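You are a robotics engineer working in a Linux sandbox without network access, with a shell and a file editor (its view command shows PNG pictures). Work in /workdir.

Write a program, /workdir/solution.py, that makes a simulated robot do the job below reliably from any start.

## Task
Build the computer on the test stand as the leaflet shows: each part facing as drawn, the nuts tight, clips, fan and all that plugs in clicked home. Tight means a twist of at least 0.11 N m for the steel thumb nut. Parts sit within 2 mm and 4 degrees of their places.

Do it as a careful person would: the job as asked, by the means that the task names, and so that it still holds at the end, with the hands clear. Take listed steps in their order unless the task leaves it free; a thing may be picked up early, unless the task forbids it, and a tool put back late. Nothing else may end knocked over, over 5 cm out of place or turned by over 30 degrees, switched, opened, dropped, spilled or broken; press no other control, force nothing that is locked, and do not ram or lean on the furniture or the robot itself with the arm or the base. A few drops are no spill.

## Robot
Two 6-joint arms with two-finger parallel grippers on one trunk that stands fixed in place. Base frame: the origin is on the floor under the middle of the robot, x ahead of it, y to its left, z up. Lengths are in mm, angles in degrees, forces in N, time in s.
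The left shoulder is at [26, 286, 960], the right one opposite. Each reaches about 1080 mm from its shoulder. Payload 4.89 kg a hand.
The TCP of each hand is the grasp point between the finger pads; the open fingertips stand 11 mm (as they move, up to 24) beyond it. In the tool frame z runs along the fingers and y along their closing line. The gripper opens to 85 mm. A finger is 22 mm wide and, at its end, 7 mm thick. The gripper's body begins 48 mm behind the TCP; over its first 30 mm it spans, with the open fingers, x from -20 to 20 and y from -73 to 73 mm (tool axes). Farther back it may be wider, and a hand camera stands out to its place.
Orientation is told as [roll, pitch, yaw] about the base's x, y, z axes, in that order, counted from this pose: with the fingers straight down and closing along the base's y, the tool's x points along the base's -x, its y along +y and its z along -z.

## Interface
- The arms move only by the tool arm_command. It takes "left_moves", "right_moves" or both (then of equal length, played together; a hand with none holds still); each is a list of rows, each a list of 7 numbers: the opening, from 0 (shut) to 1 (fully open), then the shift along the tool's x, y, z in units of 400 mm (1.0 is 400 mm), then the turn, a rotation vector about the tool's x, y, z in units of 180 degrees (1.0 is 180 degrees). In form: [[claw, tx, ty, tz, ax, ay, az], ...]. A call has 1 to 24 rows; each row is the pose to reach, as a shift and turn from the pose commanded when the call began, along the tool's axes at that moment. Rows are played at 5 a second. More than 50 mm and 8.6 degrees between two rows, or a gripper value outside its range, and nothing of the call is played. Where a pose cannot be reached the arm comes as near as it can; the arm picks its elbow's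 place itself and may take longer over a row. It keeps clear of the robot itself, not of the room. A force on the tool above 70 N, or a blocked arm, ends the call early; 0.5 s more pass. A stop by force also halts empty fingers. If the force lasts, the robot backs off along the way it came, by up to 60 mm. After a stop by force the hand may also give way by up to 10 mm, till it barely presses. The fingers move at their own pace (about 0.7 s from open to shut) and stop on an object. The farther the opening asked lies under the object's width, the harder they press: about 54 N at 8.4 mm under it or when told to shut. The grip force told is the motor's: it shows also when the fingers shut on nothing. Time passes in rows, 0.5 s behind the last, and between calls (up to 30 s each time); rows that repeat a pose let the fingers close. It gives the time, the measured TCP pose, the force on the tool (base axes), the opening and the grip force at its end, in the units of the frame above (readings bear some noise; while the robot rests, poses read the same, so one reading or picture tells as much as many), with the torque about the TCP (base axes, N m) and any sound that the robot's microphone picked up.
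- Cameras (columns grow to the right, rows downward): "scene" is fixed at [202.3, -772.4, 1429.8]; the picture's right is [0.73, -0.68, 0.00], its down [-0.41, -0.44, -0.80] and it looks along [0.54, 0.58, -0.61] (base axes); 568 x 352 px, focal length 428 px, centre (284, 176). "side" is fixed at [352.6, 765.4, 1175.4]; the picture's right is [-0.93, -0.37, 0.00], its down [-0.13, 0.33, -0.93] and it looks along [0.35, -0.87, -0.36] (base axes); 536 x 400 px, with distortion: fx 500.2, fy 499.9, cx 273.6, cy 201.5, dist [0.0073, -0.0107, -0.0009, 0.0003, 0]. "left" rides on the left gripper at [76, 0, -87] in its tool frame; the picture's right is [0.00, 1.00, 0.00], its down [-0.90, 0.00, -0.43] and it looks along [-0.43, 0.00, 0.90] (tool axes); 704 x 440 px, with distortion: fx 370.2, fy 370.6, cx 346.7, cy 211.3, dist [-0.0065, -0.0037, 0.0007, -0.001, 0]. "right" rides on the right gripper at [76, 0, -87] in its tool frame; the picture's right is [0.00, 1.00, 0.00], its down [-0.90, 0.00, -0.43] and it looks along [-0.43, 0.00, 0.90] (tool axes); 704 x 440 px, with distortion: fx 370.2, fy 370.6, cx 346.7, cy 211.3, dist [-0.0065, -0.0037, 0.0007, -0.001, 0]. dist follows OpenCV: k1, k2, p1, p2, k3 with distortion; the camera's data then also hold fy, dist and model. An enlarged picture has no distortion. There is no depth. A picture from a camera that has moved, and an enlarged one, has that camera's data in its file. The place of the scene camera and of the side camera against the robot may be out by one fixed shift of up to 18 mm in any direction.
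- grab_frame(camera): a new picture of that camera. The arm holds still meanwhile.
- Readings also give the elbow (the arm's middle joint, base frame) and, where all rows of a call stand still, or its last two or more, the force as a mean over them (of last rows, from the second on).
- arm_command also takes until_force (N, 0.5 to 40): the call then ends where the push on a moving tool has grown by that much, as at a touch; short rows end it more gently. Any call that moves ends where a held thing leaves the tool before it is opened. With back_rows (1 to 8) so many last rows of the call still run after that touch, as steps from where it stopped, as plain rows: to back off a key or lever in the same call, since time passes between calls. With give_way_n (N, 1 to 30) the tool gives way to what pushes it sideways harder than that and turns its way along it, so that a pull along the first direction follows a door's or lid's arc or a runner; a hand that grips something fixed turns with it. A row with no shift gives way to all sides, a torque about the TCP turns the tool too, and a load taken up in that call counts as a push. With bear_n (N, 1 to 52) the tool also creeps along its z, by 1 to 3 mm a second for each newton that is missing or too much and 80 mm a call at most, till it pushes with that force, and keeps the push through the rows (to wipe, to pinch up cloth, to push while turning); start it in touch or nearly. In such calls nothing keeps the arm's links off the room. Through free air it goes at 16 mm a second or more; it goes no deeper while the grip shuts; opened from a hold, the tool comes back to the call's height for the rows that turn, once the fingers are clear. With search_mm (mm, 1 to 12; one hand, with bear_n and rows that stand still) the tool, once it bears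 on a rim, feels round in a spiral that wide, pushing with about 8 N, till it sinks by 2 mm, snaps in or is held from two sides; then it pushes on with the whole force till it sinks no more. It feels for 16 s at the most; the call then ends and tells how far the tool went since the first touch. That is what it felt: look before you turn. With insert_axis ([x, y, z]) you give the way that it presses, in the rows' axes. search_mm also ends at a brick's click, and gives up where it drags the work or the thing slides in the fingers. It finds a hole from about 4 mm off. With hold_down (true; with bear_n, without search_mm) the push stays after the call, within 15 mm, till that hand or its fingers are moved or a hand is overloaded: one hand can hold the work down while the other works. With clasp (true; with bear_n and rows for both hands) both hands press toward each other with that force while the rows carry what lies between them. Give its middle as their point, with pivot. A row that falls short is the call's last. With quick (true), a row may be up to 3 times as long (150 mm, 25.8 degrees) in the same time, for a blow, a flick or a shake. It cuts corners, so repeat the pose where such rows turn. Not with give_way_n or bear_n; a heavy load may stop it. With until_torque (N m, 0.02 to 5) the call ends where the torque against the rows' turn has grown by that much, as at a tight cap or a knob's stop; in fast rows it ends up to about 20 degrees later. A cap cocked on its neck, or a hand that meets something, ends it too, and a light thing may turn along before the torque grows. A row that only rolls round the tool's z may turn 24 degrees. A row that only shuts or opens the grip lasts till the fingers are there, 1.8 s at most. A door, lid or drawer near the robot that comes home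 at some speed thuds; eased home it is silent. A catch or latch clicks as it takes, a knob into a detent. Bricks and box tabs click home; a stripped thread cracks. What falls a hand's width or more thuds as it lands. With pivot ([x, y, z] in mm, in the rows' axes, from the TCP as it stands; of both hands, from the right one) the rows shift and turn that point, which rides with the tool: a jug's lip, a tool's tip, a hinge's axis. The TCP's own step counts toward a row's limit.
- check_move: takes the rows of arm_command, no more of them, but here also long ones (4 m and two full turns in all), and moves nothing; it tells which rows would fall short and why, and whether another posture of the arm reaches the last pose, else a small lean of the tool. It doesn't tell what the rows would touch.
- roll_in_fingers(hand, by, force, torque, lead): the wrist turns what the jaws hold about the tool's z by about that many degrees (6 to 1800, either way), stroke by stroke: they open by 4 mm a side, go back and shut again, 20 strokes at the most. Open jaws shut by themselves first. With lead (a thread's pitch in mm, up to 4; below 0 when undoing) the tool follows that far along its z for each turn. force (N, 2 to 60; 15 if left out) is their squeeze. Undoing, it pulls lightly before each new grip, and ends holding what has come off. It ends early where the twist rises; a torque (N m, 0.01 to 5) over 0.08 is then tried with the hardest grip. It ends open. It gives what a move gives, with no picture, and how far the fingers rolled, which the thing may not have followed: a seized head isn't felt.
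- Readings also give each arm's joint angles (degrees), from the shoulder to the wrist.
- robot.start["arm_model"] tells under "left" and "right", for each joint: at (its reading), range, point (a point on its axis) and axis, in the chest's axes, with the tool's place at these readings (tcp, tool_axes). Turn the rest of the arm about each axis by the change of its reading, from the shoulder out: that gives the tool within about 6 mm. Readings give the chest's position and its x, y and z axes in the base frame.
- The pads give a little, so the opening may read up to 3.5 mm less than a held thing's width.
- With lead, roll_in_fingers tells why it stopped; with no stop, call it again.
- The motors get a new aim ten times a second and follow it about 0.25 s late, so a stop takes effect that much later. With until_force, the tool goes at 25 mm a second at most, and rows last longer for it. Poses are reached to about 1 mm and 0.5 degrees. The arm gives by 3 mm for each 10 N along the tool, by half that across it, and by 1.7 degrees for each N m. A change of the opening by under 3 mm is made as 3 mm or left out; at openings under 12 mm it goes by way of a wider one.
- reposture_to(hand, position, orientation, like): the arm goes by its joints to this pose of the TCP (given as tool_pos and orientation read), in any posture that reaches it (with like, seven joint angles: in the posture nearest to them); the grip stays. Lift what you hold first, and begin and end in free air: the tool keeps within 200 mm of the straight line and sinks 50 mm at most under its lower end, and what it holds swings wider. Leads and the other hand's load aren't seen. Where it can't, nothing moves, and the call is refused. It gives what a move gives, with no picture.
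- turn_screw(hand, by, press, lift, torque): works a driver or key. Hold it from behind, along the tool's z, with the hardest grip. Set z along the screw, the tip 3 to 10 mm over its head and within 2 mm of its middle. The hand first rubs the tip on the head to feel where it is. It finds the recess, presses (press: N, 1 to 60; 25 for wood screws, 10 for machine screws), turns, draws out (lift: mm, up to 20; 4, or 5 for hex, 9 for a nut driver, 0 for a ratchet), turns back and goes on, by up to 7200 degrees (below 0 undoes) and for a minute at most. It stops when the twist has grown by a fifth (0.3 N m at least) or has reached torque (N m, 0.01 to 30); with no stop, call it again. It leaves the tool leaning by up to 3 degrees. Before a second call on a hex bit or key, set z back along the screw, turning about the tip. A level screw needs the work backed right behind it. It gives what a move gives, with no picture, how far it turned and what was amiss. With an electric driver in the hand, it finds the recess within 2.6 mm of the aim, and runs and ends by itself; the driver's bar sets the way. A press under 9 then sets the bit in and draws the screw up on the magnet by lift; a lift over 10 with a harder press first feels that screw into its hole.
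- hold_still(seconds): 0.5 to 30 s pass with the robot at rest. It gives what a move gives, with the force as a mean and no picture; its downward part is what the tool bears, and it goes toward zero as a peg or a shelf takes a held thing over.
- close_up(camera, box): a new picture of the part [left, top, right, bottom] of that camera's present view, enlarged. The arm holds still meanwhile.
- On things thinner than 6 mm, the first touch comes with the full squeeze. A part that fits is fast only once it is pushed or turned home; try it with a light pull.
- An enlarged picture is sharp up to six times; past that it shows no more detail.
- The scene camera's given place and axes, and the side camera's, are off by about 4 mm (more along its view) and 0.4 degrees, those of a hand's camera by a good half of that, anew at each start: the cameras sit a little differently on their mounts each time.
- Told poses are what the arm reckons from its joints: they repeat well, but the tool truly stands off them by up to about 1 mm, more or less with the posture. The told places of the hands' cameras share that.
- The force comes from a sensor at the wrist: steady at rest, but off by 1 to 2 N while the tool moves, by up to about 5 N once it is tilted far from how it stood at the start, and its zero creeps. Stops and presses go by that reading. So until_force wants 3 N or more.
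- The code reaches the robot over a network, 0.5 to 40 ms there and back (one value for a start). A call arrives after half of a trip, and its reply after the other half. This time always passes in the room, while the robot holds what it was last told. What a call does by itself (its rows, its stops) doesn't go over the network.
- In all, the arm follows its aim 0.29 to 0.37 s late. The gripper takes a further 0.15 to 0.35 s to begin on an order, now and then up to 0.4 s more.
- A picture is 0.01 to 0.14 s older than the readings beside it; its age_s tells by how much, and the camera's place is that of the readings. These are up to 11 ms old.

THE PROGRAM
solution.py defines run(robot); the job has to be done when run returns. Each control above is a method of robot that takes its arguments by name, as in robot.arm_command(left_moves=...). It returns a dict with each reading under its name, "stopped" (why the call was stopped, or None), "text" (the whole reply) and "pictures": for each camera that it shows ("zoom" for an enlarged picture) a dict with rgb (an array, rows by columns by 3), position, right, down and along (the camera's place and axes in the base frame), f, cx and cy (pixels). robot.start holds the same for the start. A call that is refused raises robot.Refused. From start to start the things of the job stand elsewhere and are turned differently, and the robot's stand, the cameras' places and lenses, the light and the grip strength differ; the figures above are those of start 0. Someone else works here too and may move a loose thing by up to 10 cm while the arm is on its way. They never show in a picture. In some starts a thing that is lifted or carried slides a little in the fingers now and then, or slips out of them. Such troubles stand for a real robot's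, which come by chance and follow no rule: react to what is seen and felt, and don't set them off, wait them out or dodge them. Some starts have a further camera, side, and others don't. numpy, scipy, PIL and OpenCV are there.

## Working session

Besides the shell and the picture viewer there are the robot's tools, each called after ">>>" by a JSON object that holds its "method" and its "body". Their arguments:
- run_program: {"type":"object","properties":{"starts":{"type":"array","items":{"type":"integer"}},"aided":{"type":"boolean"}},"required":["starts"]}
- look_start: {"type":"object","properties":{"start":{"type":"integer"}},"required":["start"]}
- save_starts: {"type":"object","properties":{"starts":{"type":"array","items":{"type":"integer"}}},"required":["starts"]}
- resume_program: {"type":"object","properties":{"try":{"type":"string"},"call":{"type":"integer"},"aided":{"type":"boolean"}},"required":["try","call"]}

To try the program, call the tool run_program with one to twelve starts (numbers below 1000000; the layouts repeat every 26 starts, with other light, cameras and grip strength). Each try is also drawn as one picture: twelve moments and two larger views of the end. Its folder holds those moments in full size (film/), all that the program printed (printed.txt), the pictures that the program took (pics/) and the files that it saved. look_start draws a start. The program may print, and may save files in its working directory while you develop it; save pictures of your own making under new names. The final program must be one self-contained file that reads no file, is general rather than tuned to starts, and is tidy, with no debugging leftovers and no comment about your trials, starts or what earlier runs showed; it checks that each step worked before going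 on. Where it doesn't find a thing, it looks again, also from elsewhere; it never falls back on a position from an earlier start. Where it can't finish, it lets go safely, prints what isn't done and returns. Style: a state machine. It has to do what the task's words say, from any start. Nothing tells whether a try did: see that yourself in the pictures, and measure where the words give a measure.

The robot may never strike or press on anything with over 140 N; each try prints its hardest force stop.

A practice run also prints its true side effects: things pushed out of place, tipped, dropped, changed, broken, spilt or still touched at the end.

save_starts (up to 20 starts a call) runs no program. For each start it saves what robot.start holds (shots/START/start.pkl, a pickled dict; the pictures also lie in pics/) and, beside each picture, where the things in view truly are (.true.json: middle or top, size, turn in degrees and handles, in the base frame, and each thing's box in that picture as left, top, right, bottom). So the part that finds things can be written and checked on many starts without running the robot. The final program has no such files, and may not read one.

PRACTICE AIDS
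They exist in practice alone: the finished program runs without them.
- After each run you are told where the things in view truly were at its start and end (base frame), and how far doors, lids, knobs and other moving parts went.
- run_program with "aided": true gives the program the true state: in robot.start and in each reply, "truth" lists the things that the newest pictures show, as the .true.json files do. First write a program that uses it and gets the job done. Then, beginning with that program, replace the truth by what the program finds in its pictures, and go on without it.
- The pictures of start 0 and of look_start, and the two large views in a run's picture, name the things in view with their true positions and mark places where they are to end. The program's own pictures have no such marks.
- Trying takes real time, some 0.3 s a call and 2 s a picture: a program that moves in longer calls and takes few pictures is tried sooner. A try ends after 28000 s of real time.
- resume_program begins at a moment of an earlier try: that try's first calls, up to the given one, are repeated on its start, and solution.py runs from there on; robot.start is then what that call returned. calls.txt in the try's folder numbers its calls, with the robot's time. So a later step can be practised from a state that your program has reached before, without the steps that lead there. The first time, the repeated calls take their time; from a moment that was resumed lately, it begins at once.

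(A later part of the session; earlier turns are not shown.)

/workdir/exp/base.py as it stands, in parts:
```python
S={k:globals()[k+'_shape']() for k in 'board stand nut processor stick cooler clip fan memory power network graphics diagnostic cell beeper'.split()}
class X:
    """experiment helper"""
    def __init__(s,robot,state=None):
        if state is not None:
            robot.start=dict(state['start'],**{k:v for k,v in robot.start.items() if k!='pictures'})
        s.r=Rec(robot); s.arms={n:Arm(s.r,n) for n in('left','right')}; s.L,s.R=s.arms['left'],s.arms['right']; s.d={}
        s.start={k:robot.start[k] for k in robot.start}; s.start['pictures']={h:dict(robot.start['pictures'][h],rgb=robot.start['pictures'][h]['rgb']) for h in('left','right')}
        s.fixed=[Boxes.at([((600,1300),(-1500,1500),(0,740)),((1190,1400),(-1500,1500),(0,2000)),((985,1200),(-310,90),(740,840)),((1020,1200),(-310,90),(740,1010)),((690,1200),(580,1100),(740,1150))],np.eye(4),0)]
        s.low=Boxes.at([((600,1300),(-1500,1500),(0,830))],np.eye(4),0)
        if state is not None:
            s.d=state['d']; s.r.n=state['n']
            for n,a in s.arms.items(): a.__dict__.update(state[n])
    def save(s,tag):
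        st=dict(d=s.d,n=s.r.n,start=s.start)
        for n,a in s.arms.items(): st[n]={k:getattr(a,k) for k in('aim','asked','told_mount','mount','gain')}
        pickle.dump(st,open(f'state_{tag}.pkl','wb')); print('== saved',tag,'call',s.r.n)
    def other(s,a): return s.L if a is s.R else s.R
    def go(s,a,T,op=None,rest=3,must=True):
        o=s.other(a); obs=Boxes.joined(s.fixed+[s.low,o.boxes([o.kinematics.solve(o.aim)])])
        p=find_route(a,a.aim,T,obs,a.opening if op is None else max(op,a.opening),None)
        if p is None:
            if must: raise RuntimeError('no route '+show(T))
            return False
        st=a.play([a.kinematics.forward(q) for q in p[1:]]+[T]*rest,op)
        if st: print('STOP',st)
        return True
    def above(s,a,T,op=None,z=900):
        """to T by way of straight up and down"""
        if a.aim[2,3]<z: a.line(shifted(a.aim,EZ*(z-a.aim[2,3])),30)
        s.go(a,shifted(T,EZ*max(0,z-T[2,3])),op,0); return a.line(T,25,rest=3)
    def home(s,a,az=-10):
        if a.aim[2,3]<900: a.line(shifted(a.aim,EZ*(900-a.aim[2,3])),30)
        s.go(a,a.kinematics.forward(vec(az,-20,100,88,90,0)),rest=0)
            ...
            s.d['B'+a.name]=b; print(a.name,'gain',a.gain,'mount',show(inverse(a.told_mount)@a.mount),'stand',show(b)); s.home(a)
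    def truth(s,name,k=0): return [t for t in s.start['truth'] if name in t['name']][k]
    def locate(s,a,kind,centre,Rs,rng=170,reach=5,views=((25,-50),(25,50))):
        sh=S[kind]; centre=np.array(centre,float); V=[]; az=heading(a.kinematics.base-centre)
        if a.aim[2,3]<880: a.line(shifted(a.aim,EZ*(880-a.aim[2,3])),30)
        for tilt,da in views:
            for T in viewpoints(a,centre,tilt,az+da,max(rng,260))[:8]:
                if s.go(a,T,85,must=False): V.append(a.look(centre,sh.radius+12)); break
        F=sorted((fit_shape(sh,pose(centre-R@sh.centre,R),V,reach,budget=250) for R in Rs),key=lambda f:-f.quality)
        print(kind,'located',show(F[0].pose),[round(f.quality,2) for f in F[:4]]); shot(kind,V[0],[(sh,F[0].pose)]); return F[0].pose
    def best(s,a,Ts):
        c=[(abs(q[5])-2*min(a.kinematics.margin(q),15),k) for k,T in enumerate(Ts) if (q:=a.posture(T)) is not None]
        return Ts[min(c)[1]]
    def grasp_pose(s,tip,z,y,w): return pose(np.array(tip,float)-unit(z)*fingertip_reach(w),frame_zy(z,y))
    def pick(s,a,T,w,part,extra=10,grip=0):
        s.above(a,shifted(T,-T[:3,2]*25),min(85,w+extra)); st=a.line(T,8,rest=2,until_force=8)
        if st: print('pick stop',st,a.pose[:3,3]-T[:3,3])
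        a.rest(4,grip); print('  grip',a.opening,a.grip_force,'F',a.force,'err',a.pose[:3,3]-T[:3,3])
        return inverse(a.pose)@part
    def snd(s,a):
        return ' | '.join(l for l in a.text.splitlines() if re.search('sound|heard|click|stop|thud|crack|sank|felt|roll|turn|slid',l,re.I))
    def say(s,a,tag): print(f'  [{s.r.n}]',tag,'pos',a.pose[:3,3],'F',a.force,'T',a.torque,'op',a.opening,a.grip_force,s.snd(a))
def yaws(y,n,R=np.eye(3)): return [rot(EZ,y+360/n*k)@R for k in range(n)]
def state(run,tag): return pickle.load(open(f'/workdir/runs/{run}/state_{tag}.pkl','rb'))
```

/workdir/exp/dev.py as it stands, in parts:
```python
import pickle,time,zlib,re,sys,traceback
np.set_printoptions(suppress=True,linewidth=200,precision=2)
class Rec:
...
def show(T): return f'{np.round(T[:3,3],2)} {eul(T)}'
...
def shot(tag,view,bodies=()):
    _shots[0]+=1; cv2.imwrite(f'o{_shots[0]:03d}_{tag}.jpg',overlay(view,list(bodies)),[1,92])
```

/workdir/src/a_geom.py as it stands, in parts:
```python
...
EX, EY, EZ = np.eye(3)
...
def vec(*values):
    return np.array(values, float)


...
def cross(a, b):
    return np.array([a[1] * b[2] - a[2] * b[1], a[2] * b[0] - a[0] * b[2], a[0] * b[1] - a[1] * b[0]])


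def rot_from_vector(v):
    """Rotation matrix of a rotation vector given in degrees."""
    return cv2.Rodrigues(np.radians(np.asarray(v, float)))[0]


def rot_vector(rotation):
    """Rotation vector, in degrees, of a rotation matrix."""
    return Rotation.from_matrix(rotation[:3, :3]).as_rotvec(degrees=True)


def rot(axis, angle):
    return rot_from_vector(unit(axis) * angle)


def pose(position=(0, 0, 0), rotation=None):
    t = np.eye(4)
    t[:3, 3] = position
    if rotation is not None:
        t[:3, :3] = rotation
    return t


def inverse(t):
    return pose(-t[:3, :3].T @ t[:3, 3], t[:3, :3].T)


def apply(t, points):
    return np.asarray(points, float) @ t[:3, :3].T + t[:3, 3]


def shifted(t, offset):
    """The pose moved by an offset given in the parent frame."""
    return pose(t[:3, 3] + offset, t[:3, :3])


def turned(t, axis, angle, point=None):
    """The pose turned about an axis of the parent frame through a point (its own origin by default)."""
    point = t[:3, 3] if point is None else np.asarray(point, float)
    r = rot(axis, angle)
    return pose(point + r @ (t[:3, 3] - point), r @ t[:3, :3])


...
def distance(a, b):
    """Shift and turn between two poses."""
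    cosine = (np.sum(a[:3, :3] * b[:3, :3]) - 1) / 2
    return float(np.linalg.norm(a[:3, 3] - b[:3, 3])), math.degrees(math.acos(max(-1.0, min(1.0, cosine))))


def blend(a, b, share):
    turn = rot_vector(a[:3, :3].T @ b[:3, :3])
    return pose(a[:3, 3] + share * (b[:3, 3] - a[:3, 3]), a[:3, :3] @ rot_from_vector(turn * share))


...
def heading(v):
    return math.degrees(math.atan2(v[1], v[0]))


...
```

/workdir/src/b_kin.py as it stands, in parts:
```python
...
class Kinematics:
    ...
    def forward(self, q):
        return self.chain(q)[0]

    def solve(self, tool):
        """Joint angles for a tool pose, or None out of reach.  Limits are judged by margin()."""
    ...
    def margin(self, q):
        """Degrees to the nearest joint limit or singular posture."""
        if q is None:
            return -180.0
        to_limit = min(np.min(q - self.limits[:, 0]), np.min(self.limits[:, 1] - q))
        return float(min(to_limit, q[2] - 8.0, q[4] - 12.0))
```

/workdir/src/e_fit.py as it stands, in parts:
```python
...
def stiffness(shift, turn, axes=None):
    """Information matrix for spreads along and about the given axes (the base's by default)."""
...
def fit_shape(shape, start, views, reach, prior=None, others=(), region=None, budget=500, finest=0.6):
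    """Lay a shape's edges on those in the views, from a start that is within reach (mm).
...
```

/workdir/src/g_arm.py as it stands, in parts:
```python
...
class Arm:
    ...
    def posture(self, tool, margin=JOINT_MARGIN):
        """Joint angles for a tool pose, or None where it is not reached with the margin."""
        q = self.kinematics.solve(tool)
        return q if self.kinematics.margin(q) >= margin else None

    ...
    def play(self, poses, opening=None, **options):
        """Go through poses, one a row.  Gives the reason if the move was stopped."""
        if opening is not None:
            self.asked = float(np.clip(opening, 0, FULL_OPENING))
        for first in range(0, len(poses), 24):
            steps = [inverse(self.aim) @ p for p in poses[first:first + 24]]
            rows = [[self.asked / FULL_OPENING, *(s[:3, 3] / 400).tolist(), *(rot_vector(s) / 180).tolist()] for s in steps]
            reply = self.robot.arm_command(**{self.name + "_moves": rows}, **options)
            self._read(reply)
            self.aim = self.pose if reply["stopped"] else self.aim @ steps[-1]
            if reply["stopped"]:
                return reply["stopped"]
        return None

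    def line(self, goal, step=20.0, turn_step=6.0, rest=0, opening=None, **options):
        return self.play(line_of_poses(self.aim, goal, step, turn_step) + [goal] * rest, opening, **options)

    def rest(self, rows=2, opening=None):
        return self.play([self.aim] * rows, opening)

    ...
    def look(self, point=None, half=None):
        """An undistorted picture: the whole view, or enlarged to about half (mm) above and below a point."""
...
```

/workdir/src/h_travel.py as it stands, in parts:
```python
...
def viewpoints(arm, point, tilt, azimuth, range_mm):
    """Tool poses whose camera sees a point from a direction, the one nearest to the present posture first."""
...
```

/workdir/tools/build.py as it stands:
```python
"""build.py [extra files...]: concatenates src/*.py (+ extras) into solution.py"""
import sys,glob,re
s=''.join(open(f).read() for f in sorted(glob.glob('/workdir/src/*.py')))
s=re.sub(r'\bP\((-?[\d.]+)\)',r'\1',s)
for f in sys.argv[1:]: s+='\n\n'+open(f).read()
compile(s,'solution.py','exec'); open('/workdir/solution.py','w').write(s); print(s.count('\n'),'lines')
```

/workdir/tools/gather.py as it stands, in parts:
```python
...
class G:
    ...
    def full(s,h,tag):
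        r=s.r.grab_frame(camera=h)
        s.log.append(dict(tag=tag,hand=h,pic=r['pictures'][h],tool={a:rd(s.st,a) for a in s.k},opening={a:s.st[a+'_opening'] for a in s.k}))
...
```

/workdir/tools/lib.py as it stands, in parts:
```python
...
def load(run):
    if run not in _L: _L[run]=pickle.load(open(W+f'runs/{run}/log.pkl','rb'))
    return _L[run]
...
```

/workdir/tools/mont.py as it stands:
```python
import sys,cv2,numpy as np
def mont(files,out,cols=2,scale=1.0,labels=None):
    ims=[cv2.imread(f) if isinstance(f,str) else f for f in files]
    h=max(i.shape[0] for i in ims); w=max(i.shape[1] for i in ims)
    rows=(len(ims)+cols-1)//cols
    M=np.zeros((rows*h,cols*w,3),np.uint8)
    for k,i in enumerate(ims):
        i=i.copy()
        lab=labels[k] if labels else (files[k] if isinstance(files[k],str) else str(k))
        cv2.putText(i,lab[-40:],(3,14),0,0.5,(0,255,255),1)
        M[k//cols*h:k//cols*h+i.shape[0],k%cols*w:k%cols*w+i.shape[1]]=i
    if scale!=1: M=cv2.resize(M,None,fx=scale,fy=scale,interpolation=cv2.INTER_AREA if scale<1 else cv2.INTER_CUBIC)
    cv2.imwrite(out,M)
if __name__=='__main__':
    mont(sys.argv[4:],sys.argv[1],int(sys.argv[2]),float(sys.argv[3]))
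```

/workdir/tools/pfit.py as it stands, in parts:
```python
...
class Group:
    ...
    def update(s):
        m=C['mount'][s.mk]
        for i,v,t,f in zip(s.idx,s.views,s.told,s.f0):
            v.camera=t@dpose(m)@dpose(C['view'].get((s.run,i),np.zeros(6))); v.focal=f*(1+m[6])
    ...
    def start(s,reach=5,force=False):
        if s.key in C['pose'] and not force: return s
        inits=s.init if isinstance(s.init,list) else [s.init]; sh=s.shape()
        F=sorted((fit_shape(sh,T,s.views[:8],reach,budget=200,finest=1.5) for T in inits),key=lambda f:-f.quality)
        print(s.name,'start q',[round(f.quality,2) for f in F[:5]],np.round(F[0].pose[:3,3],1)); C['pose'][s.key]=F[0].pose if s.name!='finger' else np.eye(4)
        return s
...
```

```bash
cd /workdir; head -42 runs/015_start0/printed.txt; ls runs/015_start0; head -30 /tmp/top.txt
```

```text
cwd /workdir/runs/015_start0 True 2
speed 0.032868606999999994
left gain [0.96 1.02 1.06] mount [ 0.72 -0.79  0.23] [ 0.11 -0.1   0.11] stand [ 864.   -120.37  739.72] [  0.19   0.19 -90.01]
right gain [0.83 0.91 0.97] mount [-1.4   0.74  1.37] [-0.48  0.15 -0.11] stand [ 864.69 -119.29  740.16] [  0.23   0.28 -89.88]
== saved cal call 26
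  [29] touch pos [ 804.1 -159.7  769.9] F [ 0.1 -0.1  0.8] T [ 0.03 -0.02  0.01] op 0.0 43.8 right joints allow a turn about the tool's z of: [160.0, -180.0] | stopped in row 5 (right hand): the force on the tool changed by as much as was asked; the commanded pose now lies on the row's line, as far along as the tool got
tip z 745.8832192447006 plate [ 804.75 -159.44  745.72]
t: 58.6
left_tool_pos: [450.8, 352.5, 1201.2]
left_orientation: [-0.1, -8.1, 10.2]
left_ft_force: [0.3, 0.7, 0.1]
left_torque: [-0.1, 0.03, -0.02]
left_opening: 85.3
left_grip_force: 0.0
left_joint angles: [-10.0, -20.1, 0.0, 100.1, 88.1, 89.9, 0.2]
left_elbow: [-82.0, 388.0, 1359.1]
right_tool_pos: [804.1, -159.7, 769.9]
right_orientation: [-0.1, 0.2, 0.1]
right_ft_force: [0.1, -0.1, 0.8]
right_torque: [0.03, -0.02, 0.01]
right_opening: 0.0
right_grip_force: 43.8
right_joint angles: [9.5, 53.4, 0.0, 67.5, 120.7, 90.1, 9.5]
right_elbow: [394.9, -357.0, 1213.2]
right joints allow a turn about the tool's z of: [160.0, -180.0]
chest position: [0.0, 0.1, 959.9]
chest axes: [[1.0, 0.0, 0.0], [0.0, 1.0, 0.0], [0.0, 0.0, 1.0]]
stopped in row 5 (right hand): the force on the tool changed by as much as was asked; the commanded pose now lies on the row's line, as far along as the tool got
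  step [0.3, 0, 0] [ 0.57 -0.13 -0.53] [-0.3 -0.2 -0.1]
  step [0.6, 0, 0] [ 0.57 -0.13 -0.53] [-0.3 -0.2 -0.1]
  step [0.9, 0, 0] [ 0.57 -0.13 -0.53] [-0.3 -0.2 -0.1]
  step [0.6, 0, 0] [ 0.57 -0.13 -0.53] [-0.3 -0.2 -0.1]
  step [0.3, 0, 0] [ 0.57 -0.13 -0.53] [-0.3 -0.2 -0.1]
  step [0, 0, 0] [ 0.57 -0.13 -0.53] [-0.3 -0.2 -0.1]
  step [0, 0.3, 0] [ 0.57 -0.13 -0.53] [-0.3 -0.2 -0.1]
  step [0, 0.6, 0] [ 0.57 -0.13 -0.53] [-0.3 -0.2 -0.1]
  step [0, 0.9, 0] [-0.23  0.57 -0.33] [-0.3 -0.2 -0.1]
  step [0, 0, 0] [ 0.57 -0.03 -0.43] [-0.3 -0.2 -0.1]
  step [0, 0, 0.3] [ 0.57 -0.03 -0.33] [-0.3 -0.2 -0.1]
  step [0, 0, 0.6] [ 0.47 -0.03  0.87] [-0.3 -0.2 -0.1]
  step [0, 0, 0.9] [ 0.47 -0.03  0.87] [-0.3 -0.2 -0.1]
solution.py:1157: UserWarning: Gimbal lock detected. Setting third angle to zero since it is not possible to uniquely determine all angles.
calls.txt
film
film.png
o001_clip.jpg
o002_board.jpg
o003_held.jpg
pics
printed.txt
solution.py
state_cal.pkl
state_clear.pkl
state_gripboard.pkl
state_lifted.pkl
  PID USER      PR  NI    VIRT    RES    SHR S  %CPU  %MEM     TIME+ COMMAND
    1 root      10 -10   65888  13800  10036 S   0.0   0.3   0:17.54 process_a+
    2 root      20   0       0      0      0 S   0.0   0.0   0:00.00 kthreadd
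    3 root      20   0       0      0      0 S   0.0   0.0   0:00.00 pool_work+
    4 root       0 -20       0      0      0 I   0.0   0.0   0:00.00 kworker/R+
    5 root       0 -20       0      0      0 I   0.0   0.0   0:00.00 kworker/R+
  PID USER      PR  NI    VIRT    RES    SHR S  %CPU  %MEM     TIME+ COMMAND
    1 root      10 -10   65680  13596  10036 S   0.0   0.3   0:17.55 process_a+
    2 root      20   0       0      0      0 S   0.0   0.0   0:00.00 kthreadd
    3 root      20   0       0      0      0 S   0.0   0.0   0:00.00 pool_work+
    4 root       0 -20       0      0      0 I   0.0   0.0   0:00.00 kworker/R+
    5 root       0 -20       0      0      0 I   0.0   0.0   0:00.00 kworker/R+
  PID USER      PR  NI    VIRT    RES    SHR S  %CPU  %MEM     TIME+ COMMAND
  444 root      20   0   21292  15576   5552 S   5.0   0.4   0:14.78 python3.13
    1 root      10 -10   65680  13596  10036 S   0.0   0.3   0:17.56 process_a+
    2 root      20   0       0      0      0 S   0.0   0.0   0:00.00 kthreadd
    3 root      20   0       0      0      0 S   0.0   0.0   0:00.00 pool_work+
    4 root       0 -20       0      0      0 I   0.0   0.0   0:00.00 kworker/R+
  PID USER      PR  NI    VIRT    RES    SHR S  %CPU  %MEM     TIME+ COMMAND
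    1 root      10 -10   65680  13596  10036 S   0.0   0.3   0:17.57 process_a+
    2 root      20   0       0      0      0 S   0.0   0.0   0:00.00 kthreadd
    3 root      20   0       0      0      0 S   0.0   0.0   0:00.00 pool_work+
    4 root       0 -20       0      0      0 I   0.0   0.0   0:00.00 kworker/R+
    5 root       0 -20       0      0      0 I   0.0   0.0   0:00.00 kworker/R+
  PID USER      PR  NI    VIRT    RES    SHR S  %CPU  %MEM     TIME+ COMMAND
    1 root      10 -10   66896  14688  10036 S   0.0   0.4   0:17.59 process_a+
    2 root      20   0       0      0      0 S   0.0   0.0   0:00.00 kthreadd
    3 root      20   0       0      0      0 S   0.0   0.0   0:00.00 pool_work+
    4 root       0 -20       0      0      0 I   0.0   0.0   0:00.00 kworker/R+
    5 root       0 -20       0      0      0 I   0.0   0.0   0:00.00 kworker/R+
```

```bash
cd /workdir; python - <<'EOF'
s=open('exp/base.py').read()
s=s.replace("def truth(s,name,k=0): return [t for t in s.start['truth'] if name in t['name']][k]","""def truth(s,name,near=None):
        c=[t for t in s.start['truth'] if name in t['name']]
        return c[0] if near is None else min(c,key=lambda t:np.linalg.norm(np.array(t['centre'][:2])-near))""")
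s=s.replace("robot.start=dict(state['start'],**{k:v for k,v in robot.start.items() if k!='pictures'})","print('resume keys',[k for k in robot.start if not k.startswith(('left_','right_'))]); robot.start=dict(state['start'],**{k:v for k,v in robot.start.items() if k not in('pictures','truth','arm_model')})")
s=s.replace("        F=sorted((fit_shape(sh,pose(centre-R@sh.centre,R),V,reach","""        if name:
            c=[t for t in s.r.last.get('truth',[]) if name in t['name']]
            if c:
                t=min(c,key=lambda t:np.linalg.norm(t['centre']-centre))
                if np.linalg.norm(t['centre']-centre)>6 and np.linalg.norm(t['centre']-centre)<110:
                    print('MOVED',t); return s.locate(a,kind,t['centre'],[rot(EZ,t['yaw']-yaw0)@R for R in Rs],rng,reach,views)
        F=sorted((fit_shape(sh,pose(centre-R@sh.centre,R),V,reach""")
s=s.replace("views=((25,-50),(25,50))):","views=((25,-50),(25,50)),name=None,yaw0=0):")
s=s.replace("if re.search('sound|heard|click|stop|thud|crack|sank|felt|roll|turn|slid',l,re.I))","if not re.match('t:|left_|right_|chest|left joints|right joints',l))")
s+='''
def fit_pair(a,sh,hold,ref,refpose,views,point,radius=75,others=(),reach=2.5):
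    p=a.pose@hold
    for r in(reach,0.8):
        g=fit_shape(ref,refpose,views,r,(refpose,stiffness(1.5,0.4)),[(sh,p)]+list(others),(point,radius))
        f=fit_shape(sh,p,views,r,(a.pose@hold,stiffness((1.5,.4,1.5),(1,3,1),a.pose)),[(ref,g.pose)]+list(others)); p=f.pose; refpose=g.pose
    return f,g
def reach_exactly(a,T,way,tol=0.3,n=4,back=4):
    """come to T along way, correcting the aim"""
    aim=T
    for k in range(n):
        a.play([shifted(aim,-way*back)]*2+[shifted(aim,-way*back/2),aim,aim,aim])
        e=a.pose[:3,3]-T[:3,3]; r=rot_vector(a.pose@inverse(T)); print('    exact',e,r)
        if np.linalg.norm(e-way*(e@way))<tol and np.linalg.norm(r)<0.25: break
        aim=pose(aim[:3,3]-e,rot_from_vector(-r)@aim[:3,:3])
'''
open('exp/base.py','w').write(s)
s=open('exp/dev.py').read()
s=s.replace("np.set_printoptions","import warnings; warnings.simplefilter('ignore')\nnp.set_printoptions")
open('exp/dev.py','w').write(s)
EOF
cat > exp/e2.py <<'EOF'
def run(robot):
    x=X(robot,state('015_start0','cal')); a=x.R; B=x.d['Bright']
    T=x.grasp_pose(apply(B,[40,-60,60]),-EZ,EY,0); x.above(a,T,0); rng=np.random.default_rng(0)
    for k in range(4):
        G=turned(shifted(T,rng.uniform(-2,2,3)),rng.normal(size=3),.7); reach_exactly(a,G,-EZ,0.0,4)
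        A=a.aim
        a.line(shifted(A,-EZ*8),2,rest=2); print('  after descent',a.pose[:3,3]-G[:3,3],rot_vector(a.pose@inverse(G)))
    c=x.locate(a,'clip',(807,-142,752),yaws(101,4,rot(EY,90)),name='clip',yaw0=101); m=apply(c,[0,0,17]); y=cross(c[:3,2],EZ)
    T=x.best(a,[x.grasp_pose(m-EZ*5,-EZ,s*y,13) for s in(1,-1)]); x.pick(a,T,13,c)
    x.above(a,shifted(T,vec(700,-380,746.8)-m)); a.rest(3,25); x.d['clip0']=a.pose@inverse(T)@c; x.home(a); x.save('clear')
    a=x.L; B=x.d['Bleft']; t=x.truth('mainboard'); G=B@pose([0,0,20.4])
    b=x.locate(a,'board',t['centre'],[rot(EZ,94)@rot(ax,g) for ax in(EX,EY) for g in(-4,4)],rng=330,reach=8)
    C=[]
    for ax in(EX,-EX,EY,-EY):
        for tilt in range(-35,36,5):
            z=rot(ax,tilt)@-EZ; g=x.grasp_pose(vec(25,-13,3.5+11*abs(math.sin(math.radians(tilt)))),z,ax,22)
            m=min(a.kinematics.margin(a.kinematics.solve(shifted(p@g,EZ*h))) for p in(b,G) for h in(0,50))
            if m>5: C.append((abs(tilt),-m,tuple(ax),g))
    C.sort(key=lambda c:c[:3]); print([c[:3] for c in C[:5]]); g=C[0][3]; T=b@g
    hold=x.pick(a,T,22,b,8); a.line(shifted(T,EZ*90),15,rest=3)
    v=a.look(); f=fit_shape(S['board'],a.pose@hold,[v],4); print('in hand',show(inverse(hold)@inverse(a.pose)@f.pose),f.quality,f.spread); hold=inverse(a.pose)@f.pose
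    # carry level
    p0=a.pose@hold; p1=shifted(G,EZ*85); mid=pose([700,100,860],rot(EZ,0)); best=None
    for sgn in(1,-1):
        dy=(heading(p1[:3,0])-heading(p0[:3,0]))%360-(360 if sgn<0 else 0); path=[]
        for u in np.linspace(0,1,41)[1:]:
            pos=p0[:3,3]*(1-u)+p1[:3,3]*u+vec(-110,0,30)*math.sin(math.pi*u); R=rot(EZ,dy*u)@p0[:3,:3]
            path.append(pose(pos,blend(pose(pos,R),pose(pos,rot(EZ,dy*(u-1))@p1[:3,:3]),u)[:3,:3])@inverse(hold))
        Q=[a.posture(p,1) for p in path]
        if all(q is not None for q in Q) and np.abs(np.diff(Q,axis=0)).max()<30: best=path
    a.play(best); a.line(shifted(G,EZ*11)@inverse(hold),12,rest=3); x.say(a,'hover'); x.d['hold']=hold; x.save('hoverboard')
    o=x.R; V=[]; P=G[:3,3]
    for az in(-150,-100):
        for T in viewpoints(o,P,55,az,330)[:8]:
            if x.go(o,T,85,must=False): V.append(o.look()); break
    f,gs=fit_pair(a,S['board'],hold,S['stand'],B,V,P,300); print('board',show(f.pose),f.quality,f.spread,'\nstand',show(gs.pose),gs.quality,gs.spread,'\nown',show(a.pose@hold))
    for v in V: shot('obs',v,[(S['board'],f.pose),(S['stand'],gs.pose)])
    rel=inverse(gs.pose)@f.pose; print('rel',show(rel))
    Bl=a.pose@hold@inverse(rel); G=Bl@pose([0,0,20.4]); T=shifted(G,EZ*12)@inverse(hold); reach_exactly(a,T,-EZ); x.say(a,'aligned')
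    a.line(shifted(a.aim,-EZ*16),2,until_force=10); x.say(a,'down'); print('board in stand',show(inverse(Bl)@a.pose@hold))
    a.rest(3,32); a.line(shifted(a.aim,-a.aim[:3,2]*30),10); x.home(a)
    V=[]
    for az in(-170,-100):
        for T in viewpoints(o,P,25,az,280)[:8]:
            if x.go(o,T,85,must=False): V.append(o.look()); break
    gs=fit_shape(S['stand'],gs.pose,V,2,others=[(S['board'],gs.pose@pose([0,0,20.4]))]); f=fit_shape(S['board'],gs.pose@pose([0,0,20.4]),V,4); print('seated',show(inverse(gs.pose)@f.pose),f.quality); shot('seated',V[0],[(S['board'],f.pose),(S['stand'],gs.pose)])
    x.d['board']=f.pose; x.save('seated')
EOF
python tools/build.py exp/dev.py exp/base.py exp/e2.py; sed -n 20,28p runs/015_start0/calls.txt | cut -c1-200
```

```text
1244 lines
20 40.4 s arm_command
21 40.4 s close_up
22 43.5 s arm_command
23 43.5 s close_up
24 46.5 s arm_command
25 46.6 s close_up
26 51.0 s arm_command
27 54.8 s arm_command
28 57.0 s arm_command
```

>>> {"method": "resume_program", "body": {"try": "015_start0", "call": 26, "aided": true}}

```text
start 0: the program crashed; ended at 140 s after 45 calls; force stops 0; side effects: none; picture: runs/016_start0/film.png
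truly, at the start (base frame, mm): mainboard middle [836.0, 263.0, 766.0], turned 94.0 degrees; processor middle [699.0, 20.0, 756.0], turned 1.0 degrees; finned cooler middle [685.0, -168.0, 758.0], turned 89.0 degrees; steel thumb nut middle [649.0, 299.0, 745.0], turned 78.0 degrees; steel thumb nut middle [627.0, -105.0, 745.0], turned 45.0 degrees; steel thumb nut middle [637.0, 115.0, 745.0], turned 32.0 degrees; steel thumb nut middle [632.0, -62.0, 745.0], turned 166.0 degrees; storage stick middle [693.0, -298.0, 745.0], turned -86.0 degrees; cooler clip middle [807.0, -142.0, 752.0], turned 101.0 degrees; cooler clip middle [638.0, 160.0, 746.0], turned 169.0 degrees; cooler fan middle [676.0, -454.0, 747.0], turned 30.0 degrees; desktop memory module middle [890.0, -453.0, 764.0], turned -90.0 degrees; desktop memory module middle [890.0, -491.0, 764.0], turned -90.0 degrees; power module middle [924.0, -538.0, 745.0], turned -109.0 degrees; network card middle [1029.0, -461.0, 744.0], turned -151.0 degrees; graphics card middle [719.0, -553.0, 748.0], turned -20.0 degrees
truly, at the end (base frame, mm): mainboard middle [836.0, 263.0, 766.0], turned 94.0 degrees; processor middle [699.0, 20.0, 756.0], turned 1.0 degrees; finned cooler middle [685.0, -168.0, 758.0], turned 89.0 degrees; steel thumb nut middle [649.0, 299.0, 745.0], turned 78.0 degrees; steel thumb nut middle [627.0, -105.0, 745.0], turned 45.0 degrees; steel thumb nut middle [637.0, 115.0, 745.0], turned 32.0 degrees; steel thumb nut middle [632.0, -62.0, 745.0], turned 166.0 degrees; storage stick middle [693.0, -298.0, 745.0], turned -86.0 degrees; cooler clip middle [699.0, -380.0, 747.0], turned 22.0 degrees; cooler clip middle [638.0, 160.0, 746.0], turned 169.0 degrees; cooler fan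 middle [676.0, -454.0, 747.0], turned 30.0 degrees; desktop memory module middle [890.0, -453.0, 764.0], turned -90.0 degrees; desktop memory module middle [890.0, -491.0, 764.0], turned -90.0 degrees; power module middle [924.0, -538.0, 745.0], turned -109.0 degrees; network card middle [1029.0, -461.0, 744.0], turned -151.0 degrees; graphics card middle [719.0, -553.0, 748.0], turned -20.0 degrees
01 -0.33  0.21]
    exact [ 0.44 -0.11 -0.11] [0.03 0.11 0.08]
    exact [-1.16 -0.11  0.19] [0.03 0.11 0.08]
    exact [ 0.74 -0.01 -0.11] [0.03 0.11 0.08]
    exact [ 0.04  0.29 -0.01] [-0.27 -0.19 -0.42]
  after descent [-0.16  0.29 -8.01] [-0.27 -0.19 -0.42]
    exact [ 0.24 -0.12 -0.15] [-0.07  0.2  -0.17]
    exact [-0.46  0.68  0.15] [ 0.33 -0.1   0.33]
    exact [ 0.14 -0.32  0.65] [-0.47 -0.1  -0.18]
    exact [ 0.34 -0.32 -0.95] [ 0.33 -0.11 -0.17]
  after descent [ 0.34 -0.52 -8.95] [ 0.33 -0.11 -0.17]
    exact [0.17 0.12 0.36] [-0.11 -0.2  -0.06]
    exact [-0.33 -0.78 -0.54] [ 0.19  0.2  -0.06]
    exact [ 0.57  0.02 -0.24] [ 0.19  0.2  -0.06]
    exact [-0.53  1.02  0.36] [-0.11 -0.2  -0.06]
  after descent [-0.33  0.82 -8.04] [-0.11 -0.2  -0.06]
MOVED {'name': 'cooler clip', 'centre': [859.0, -119.0, 753.0], 'size': [13.0, 13.0, 34.0], 'yaw': 22.0, 'tilt': 90, 'foot_top_z': [746.0, 759.0]}
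clip located [ 865.6  -134.57  753.2 ] [  81.5    87.55 -166.34] [0.87, 0.68, 0.04, 0.03]
  grip 12.7 54.1 F [ 0.4 -0.1  0.5] err [-0.39 -0.18  0.19]
== saved clear call 67
board located [835.57 261.56 753.92] [ 1.05  4.78 94.12] [0.3, 0.3, 0.3, 0.29]
[(20, -16.85392561908637, (np.float64(1.0), np.float64(0.0), np.float64(0.0))), (25, -10.079081137987142, (np.float64(-0.0), np.float64(-1.0), np.float64(-0.0))), (25, -10.079081137987142, (np.float64(0.0), np.float64(1.0), np.float64(0.0))), (30, -18.030520649373013, (np.float64(-0.0), np.float64(-1.0), np.float64(-0.0))), (30, -18.030520649373013, (np.float64(0.0), np.float64(1.0), np.float64(0.0)))]
Traceback (most recent call last):
  File "solution.py", line 1217, in run
    hold=x.pick(a,T,22,b,8); a.line(shifted(T,EZ*90),15,rest=3)
  File "solution.py", line 1172, in pick
    s.above(a,shifted(T,-T[:3,2]*25),min(85,w+extra)); st=a.line(T,8,rest=2,until_force=8)
    ~~~~~~~^^^^^^^^^^^^^^^^^^^^^^^^^^^^^^^^^^^^^^^^^^
  File "solution.py", line 1132, in above
    s.go(a,shifted(T,EZ*max(0,z-T[2,3])),op,0); return a.line(T,25,rest=3)
    ~~~~^^^^^^^^^^^^^^^^^^^^^^^^^^^^^^^^^^^^^^
  File "solution.py", line 1124, in go
    if must: raise RuntimeError('no route '+show(T))
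             ^^^^^^^^^^^^^^^^^^^^^^^^^^^^^^^^^^^^^^^
RuntimeError: no route [864.13 293.01 900.  ] [-174.87  -20.97 -177.72]
```

```bash
cd /workdir; cat > exp/e3.py <<'EOF'
def run(robot):
    x=X(robot,state('016_start0','clear')); a=x.R; B=x.d['Bright']; rng=np.random.default_rng(0); out=[]
    for yaw,tilt,p in((0,0,(40,-60)),(30,20,(-20,10))):
        T=turned(turned(x.grasp_pose(apply(B,[*p,100]),-EZ,EY,0),EY,-tilt),EZ,yaw); x.above(a,T,0)
        for k in range(30):
            G=turned(shifted(T,rng.uniform(-2,2,3)),rng.normal(size=3),rng.uniform(0,1.2)); a.play([G]*3); out.append((yaw,G,a.pose,T))
    for k in range(14):
        G=turned(shifted(T,rng.uniform(-2,2,3)),rng.normal(size=3),rng.uniform(0,1.2)); a.play([G]*3,until_force=20); out.append((1,G,a.pose,T))
    pickle.dump(out,open('q.pkl','wb'))
EOF
python tools/build.py exp/dev.py exp/base.py exp/e3.py
```

```text
1206 lines
```

>>> {"method": "resume_program", "body": {"try": "016_start0", "call": 67}}

```text
start 0: the program crashed; ended at 138 s after 3 calls; force stops 0; side effects: none; picture: runs/017_start0/film.png
truly, at the start (base frame, mm): mainboard middle [836.0, 263.0, 766.0], turned 94.0 degrees; processor middle [699.0, 20.0, 756.0], turned 1.0 degrees; finned cooler middle [685.0, -168.0, 758.0], turned 89.0 degrees; steel thumb nut middle [649.0, 299.0, 745.0], turned 78.0 degrees; steel thumb nut middle [627.0, -105.0, 745.0], turned 45.0 degrees; steel thumb nut middle [637.0, 115.0, 745.0], turned 32.0 degrees; steel thumb nut middle [632.0, -62.0, 745.0], turned 166.0 degrees; storage stick middle [693.0, -298.0, 745.0], turned -86.0 degrees; cooler clip middle [807.0, -142.0, 752.0], turned 101.0 degrees; cooler clip middle [638.0, 160.0, 746.0], turned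 169.0 degrees; cooler fan middle [676.0, -454.0, 747.0], turned 30.0 degrees; desktop memory module middle [890.0, -453.0, 764.0], turned -90.0 degrees; desktop memory module middle [890.0, -491.0, 764.0], turned -90.0 degrees; power module middle [924.0, -538.0, 745.0], turned -109.0 degrees; network card middle [1029.0, -461.0, 744.0], turned -151.0 degrees; graphics card middle [719.0, -553.0, 748.0], turned -20.0 degrees
truly, at the end (base frame, mm): mainboard middle [836.0, 263.0, 766.0], turned 94.0 degrees; processor middle [699.0, 20.0, 756.0], turned 1.0 degrees; finned cooler middle [685.0, -168.0, 758.0], turned 89.0 degrees; steel thumb nut middle [649.0, 299.0, 745.0], turned 78.0 degrees; steel thumb nut middle [627.0, -105.0, 745.0], turned 45.0 degrees; steel thumb nut middle [637.0, 115.0, 745.0], turned 32.0 degrees; steel thumb nut middle [632.0, -62.0, 745.0], turned 166.0 degrees; storage stick middle [693.0, -298.0, 745.0], turned -86.0 degrees; cooler clip middle [699.0, -380.0, 747.0], turned 22.0 degrees; cooler clip middle [638.0, 160.0, 746.0], turned 169.0 degrees; cooler fan middle [676.0, -454.0, 747.0], turned 30.0 degrees; desktop memory module middle [890.0, -453.0, 764.0], turned -90.0 degrees; desktop memory module middle [890.0, -491.0, 764.0], turned -90.0 degrees; power module middle [924.0, -538.0, 745.0], turned -109.0 degrees; network card middle [1029.0, -461.0, 744.0], turned -151.0 degrees; graphics card middle [719.0, -553.0, 748.0], turned -20.0 degrees
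resume keys ['stopped', 'text', 't', "right joints allow a turn about the tool's z of", 'chest position', 'chest axes', 'pictures', 'arm_model']
Traceback (most recent call last):
  File "solution.py", line 1203, in run
    G=turned(shifted(T,rng.uniform(-2,2,3)),rng.normal(size=3),rng.uniform(0,1.2)); a.play([G]*3); out.append((yaw,G,a.pose,T))
                                                                                    ~~~~~~^^^^^^^
  File "solution.py", line 935, in play
    reply = self.robot.arm_command(**{self.name + "_moves": rows}, **options)
  File "solution.py", line 1084, in call
    s.n+=1; rep=f(**k); s.last=rep; return rep
                ~^^^^^
Refused: row 1 steps farther than a row can; nothing moved
```

```bash
cd /workdir; tail -5 runs/017_start0/calls.txt | cut -c1-300; cat > exp/e3.py <<'EOF'
def run(robot):
    x=X(robot,state('016_start0','clear')); a=x.R; B=x.d['Bright']; rng=np.random.default_rng(0); out=[]
    for yaw,tilt,p in((0,0,(40,-60)),(30,20,(-20,10))):
        T=turned(turned(x.grasp_pose(apply(B,[*p,100]),-EZ,EY,0),EY,-tilt),EZ,yaw); print(x.above(a,T,30),show(a.aim),show(T)); a.line(T)
        for k in range(30):
            G=turned(shifted(T,rng.uniform(-2,2,3)),rng.normal(size=3),rng.uniform(0,1.2)); a.play([G]*3); out.append((yaw,G,a.pose,T))
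    for k in range(14):
        G=turned(shifted(T,rng.uniform(-2,2,3)),rng.normal(size=3),rng.uniform(0,1.2)); a.play([G]*3,until_force=20); out.append((1,G,a.pose,T))
    pickle.dump(out,open('q.pkl','wb'))
EOF
python tools/build.py exp/dev.py exp/base.py exp/e3.py
```

```text
65 127.3 s arm_command
66 128.9 s arm_command
67 131.7 s arm_command
68 135.5 s arm_command
69 138.2 s arm_command
1206 lines
```

>>> {"method": "resume_program", "body": {"try": "016_start0", "call": 67}}

```text
start 0: the program crashed; ended at 138 s after 3 calls; force stops 0; side effects: none; picture: runs/018_start0/film.png
truly, at the start (base frame, mm): mainboard middle [836.0, 263.0, 766.0], turned 94.0 degrees; processor middle [699.0, 20.0, 756.0], turned 1.0 degrees; finned cooler middle [685.0, -168.0, 758.0], turned 89.0 degrees; steel thumb nut middle [649.0, 299.0, 745.0], turned 78.0 degrees; steel thumb nut middle [627.0, -105.0, 745.0], turned 45.0 degrees; steel thumb nut middle [637.0, 115.0, 745.0], turned 32.0 degrees; steel thumb nut middle [632.0, -62.0, 745.0], turned 166.0 degrees; storage stick middle [693.0, -298.0, 745.0], turned -86.0 degrees; cooler clip middle [807.0, -142.0, 752.0], turned 101.0 degrees; cooler clip middle [638.0, 160.0, 746.0], turned 169.0 degrees; cooler fan middle [676.0, -454.0, 747.0], turned 30.0 degrees; desktop memory module middle [890.0, -453.0, 764.0], turned -90.0 degrees; desktop memory module middle [890.0, -491.0, 764.0], turned -90.0 degrees; power module middle [924.0, -538.0, 745.0], turned -109.0 degrees; network card middle [1029.0, -461.0, 744.0], turned -151.0 degrees; graphics card middle [719.0, -553.0, 748.0], turned -20.0 degrees
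truly, at the end (base frame, mm): mainboard middle [836.0, 263.0, 766.0], turned 94.0 degrees; processor middle [699.0, 20.0, 756.0], turned 1.0 degrees; finned cooler middle [685.0, -168.0, 758.0], turned 89.0 degrees; steel thumb nut middle [649.0, 299.0, 745.0], turned 78.0 degrees; steel thumb nut middle [627.0, -105.0, 745.0], turned 45.0 degrees; steel thumb nut middle [637.0, 115.0, 745.0], turned 32.0 degrees; steel thumb nut middle [632.0, -62.0, 745.0], turned 166.0 degrees; storage stick middle [693.0, -298.0, 745.0], turned -86.0 degrees; cooler clip middle [699.0, -380.0, 747.0], turned 22.0 degrees; cooler clip middle [638.0, 160.0, 746.0], turned 169.0 degrees; cooler fan middle [676.0, -454.0, 747.0], turned 30.0 degrees; desktop memory module middle [890.0, -453.0, 764.0], turned -90.0 degrees; desktop memory module middle [890.0, -491.0, 764.0], turned -90.0 degrees; power module middle [924.0, -538.0, 745.0], turned -109.0 degrees; network card middle [1029.0, -461.0, 744.0], turned -151.0 degrees; graphics card middle [719.0, -553.0, 748.0], turned -20.0 degrees
resume keys ['stopped', 'text', 't', "right joints allow a turn about the tool's z of", 'chest position', 'chest axes', 'pictures', 'arm_model']
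None [ 760.26 -463.9   871.1 ] [180.  -0. 180.] [ 804.37 -159.91  863.73] [180.   0. 180.]
Traceback (most recent call last):
  File "solution.py", line 1201, in run
    T=turned(turned(x.grasp_pose(apply(B,[*p,100]),-EZ,EY,0),EY,-tilt),EZ,yaw); print(x.above(a,T,30),show(a.aim),show(T)); a.line(T)
                                                                                                                            ~~~~~~^^^
  File "solution.py", line 943, in line
    return self.play(line_of_poses(self.aim, goal, step, turn_step) + [goal] * rest, opening, **options)
           ~~~~~~~~~^^^^^^^^^^^^^^^^^^^^^^^^^^^^^^^^^^^^^^^^^^^^^^^^^^^^^^^^^^^^^^^^^^^^^^^^^^^^^^^^^^^^
  File "solution.py", line 935, in play
    reply = self.robot.arm_command(**{self.name + "_moves": rows}, **options)
  File "solution.py", line 1084, in call
    s.n+=1; rep=f(**k); s.last=rep; return rep
                ~^^^^^
Refused: row 1 steps farther than a row can; nothing moved
```

```bash
cd /workdir; python - <<'EOF'
s=open('src/g_arm.py').read()
s=s.replace('''self.aim = self.pose if reply["stopped"] else self.aim @ steps[-1]''','''self.aim = self.pose if reply["stopped"] else self.aim @ pose(steps[-1][:3, 3], rot_from_vector(rot_vector(steps[-1])))''')
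open('src/g_arm.py','w').write(s)
s=open('exp/e3.py').read()
s=s.replace("state('016_start0','clear')","state('015_start0','cal')").replace("a=x.R;","a=x.R; a.aim=a.kinematics.forward(vec(-10,-20,100,88,90,0));")
open('exp/e3.py','w').write(s)
EOF
python tools/build.py exp/dev.py exp/base.py exp/e3.py
```

```text
1206 lines
```

>>> {"method": "resume_program", "body": {"try": "015_start0", "call": 26}}

```text
start 0: the program ran to its end; ended at 154 s after 81 calls; force stops 0; side effects: none; picture: runs/019_start0/film.png
truly, at the start (base frame, mm): mainboard middle [836.0, 263.0, 766.0], turned 94.0 degrees; processor middle [699.0, 20.0, 756.0], turned 1.0 degrees; finned cooler middle [685.0, -168.0, 758.0], turned 89.0 degrees; steel thumb nut middle [649.0, 299.0, 745.0], turned 78.0 degrees; steel thumb nut middle [627.0, -105.0, 745.0], turned 45.0 degrees; steel thumb nut middle [637.0, 115.0, 745.0], turned 32.0 degrees; steel thumb nut middle [632.0, -62.0, 745.0], turned 166.0 degrees; storage stick middle [693.0, -298.0, 745.0], turned -86.0 degrees; cooler clip middle [807.0, -142.0, 752.0], turned 101.0 degrees; cooler clip middle [638.0, 160.0, 746.0], turned 169.0 degrees; cooler fan middle [676.0, -454.0, 747.0], turned 30.0 degrees; desktop memory module middle [890.0, -453.0, 764.0], turned -90.0 degrees; desktop memory module middle [890.0, -491.0, 764.0], turned -90.0 degrees; power module middle [924.0, -538.0, 745.0], turned -109.0 degrees; network card middle [1029.0, -461.0, 744.0], turned -151.0 degrees; graphics card middle [719.0, -553.0, 748.0], turned -20.0 degrees
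truly, at the end (base frame, mm): mainboard middle [836.0, 263.0, 766.0], turned 94.0 degrees; processor middle [699.0, 20.0, 756.0], turned 1.0 degrees; finned cooler middle [685.0, -168.0, 758.0], turned 89.0 degrees; steel thumb nut middle [649.0, 299.0, 745.0], turned 78.0 degrees; steel thumb nut middle [627.0, -105.0, 745.0], turned 45.0 degrees; steel thumb nut middle [637.0, 115.0, 745.0], turned 32.0 degrees; steel thumb nut middle [632.0, -62.0, 745.0], turned 166.0 degrees; storage stick middle [693.0, -298.0, 745.0], turned -86.0 degrees; cooler clip middle [807.0, -142.0, 752.0], turned 101.0 degrees; cooler clip middle [638.0, 160.0, 746.0], turned 169.0 degrees; cooler fan middle [676.0, -454.0, 747.0], turned 30.0 degrees; desktop memory module middle [890.0, -453.0, 764.0], turned -90.0 degrees; desktop memory module middle [890.0, -491.0, 764.0], turned -90.0 degrees; power module middle [924.0, -538.0, 745.0], turned -109.0 degrees; network card middle [1029.0, -461.0, 744.0], turned -151.0 degrees; graphics card middle [719.0, -553.0, 748.0], turned -20.0 degrees
resume keys ['stopped', 'text', 't', "right joints allow a turn about the tool's z of", 'chest position', 'chest axes', 'pictures', 'arm_model']
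None [ 804.37 -159.91  863.73] [180.   0. 180.] [ 804.37 -159.91  863.73] [180.   0. 180.]
None [874.25 -99.77 864.31] [-180.   20. -150.] [874.25 -99.77 864.31] [ 180.   20. -150.]
```

```bash
cd /workdir/tools; python - <<'EOF'
from lib import *
import glob
np.set_printoptions(suppress=True,precision=2,linewidth=150)
out=pickle.load(open(sorted(glob.glob(W+'runs/*/q.pkl'))[-1],'rb'))
ims=[]
for y in(0,30,1):
    o=[k for k in out if k[0]==y]
    Pm=np.array([k[2][:3,3]-k[3][:3,3] for k in o]); Pc=np.array([k[1][:3,3]-k[3][:3,3] for k in o])
    Rm=np.array([rot_vector(k[2]@inverse(k[3])) for k in o]); Rc=np.array([rot_vector(k[1]@inverse(k[3])) for k in o])
    print(y,'pos err std',(Pm-Pc).std(0),np.abs(Pm-Pc).max(0),'rot',(Rm-Rc).std(0),np.abs(Rm-Rc).max(0))
    for M,C,sc in((Pm,Pc,50),(Rm,Rc,110)):
        for ij in((0,1),(0,2)):
            im=np.full((300,300,3),255,np.uint8)
            for m,c in zip(M,C):
                f=lambda p:(int(150+sc*p[ij[0]]),int(150-sc*p[ij[1]]))
                cv2.line(im,f(m),f(c),(200,200,200)); cv2.circle(im,f(m),3,(0,0,255),-1)
            ims.append(im)
mont(ims,W+'v/a.png',4)
EOF
```

```text
0 pos err std [0.22 0.29 0.26] [0.96 0.8  0.81] rot [0.14 0.18 0.12] [0.24 0.43 0.26]
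30 pos err std [0.27 0.33 0.3 ] [0.96 0.76 0.8 ] rot [0.12 0.15 0.13] [0.27 0.32 0.25]
1 pos err std [0.21 0.31 0.23] [0.99 0.58 0.81] rot [0.13 0.18 0.13] [0.34 0.39 0.26]
```

View /workdir/v/a.png

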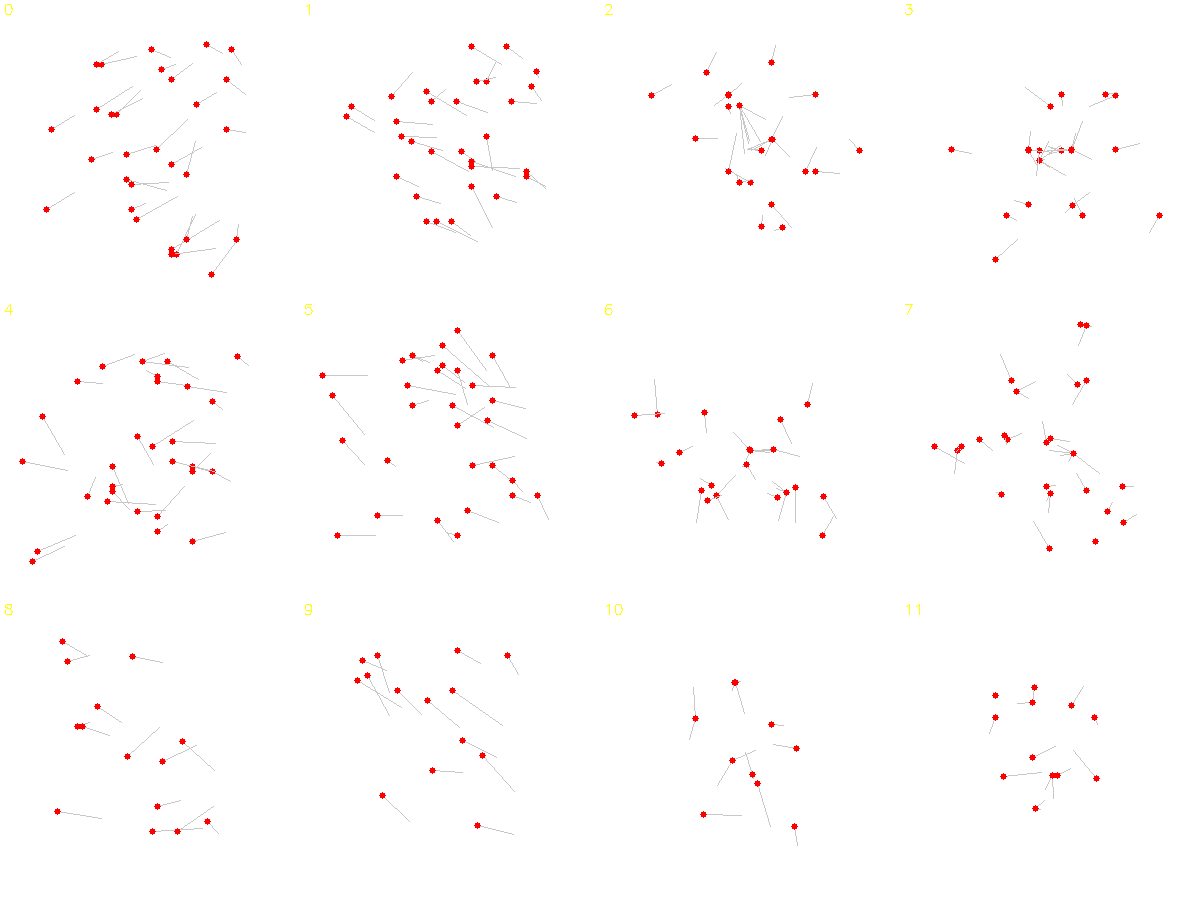

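```bash
cd /workdir; python - <<'EOF'
s=open('exp/base.py').read()
s=s.replace("(0,830))]","(0,800))]")
i=s.index('def reach_exactly')
s=s[:i]+'''def reach_exactly(a,T,way):
    for k in range(3):
        a.line(T,8,rest=3); e=a.pose[:3,3]-T[:3,3]; r=rot_vector(a.pose@inverse(T)); print('    exact',e,r)
        if np.linalg.norm(e-way*(e@way))<0.6 and np.linalg.norm(r)<0.45: break
        a.aim=blend(a.aim,a.pose,0.6)
'''
s=s.replace("    def go(s,a,T,op=None,rest=3,must=True):\n","    def go(s,a,T,op=None,rest=3,must=True):\n        if max(distance(a.aim,a.pose)[0]/1.5,distance(a.aim,a.pose)[1])>1: print('resync',distance(a.aim,a.pose)); a.rest(2); a.aim=a.pose\n")
s=s.replace("for n,a in s.arms.items(): a.__dict__.update(state[n])","for n,a in s.arms.items(): a.__dict__.update(state[n]); a.aim=pose(a.aim[:3,3],rot_from_vector(rot_vector(a.aim)))")
s=s.replace("print('resume keys',[k for k in robot.start if not k.startswith(('left_','right_'))]); ","")
open('exp/base.py','w').write(s)
s=open('exp/e2.py').read()
i=s.index("    T=x.grasp_pose(apply(B,[40,-60,60])"); j=s.index("    c=x.locate(a,'clip'")
s=s[:i]+s[j:]
s=s.replace("print([c[:3] for c in C[:5]]); ","")
open('exp/e2.py','w').write(s)
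EOF
python tools/build.py exp/dev.py exp/base.py exp/e2.py
```

```text
1237 lines
```

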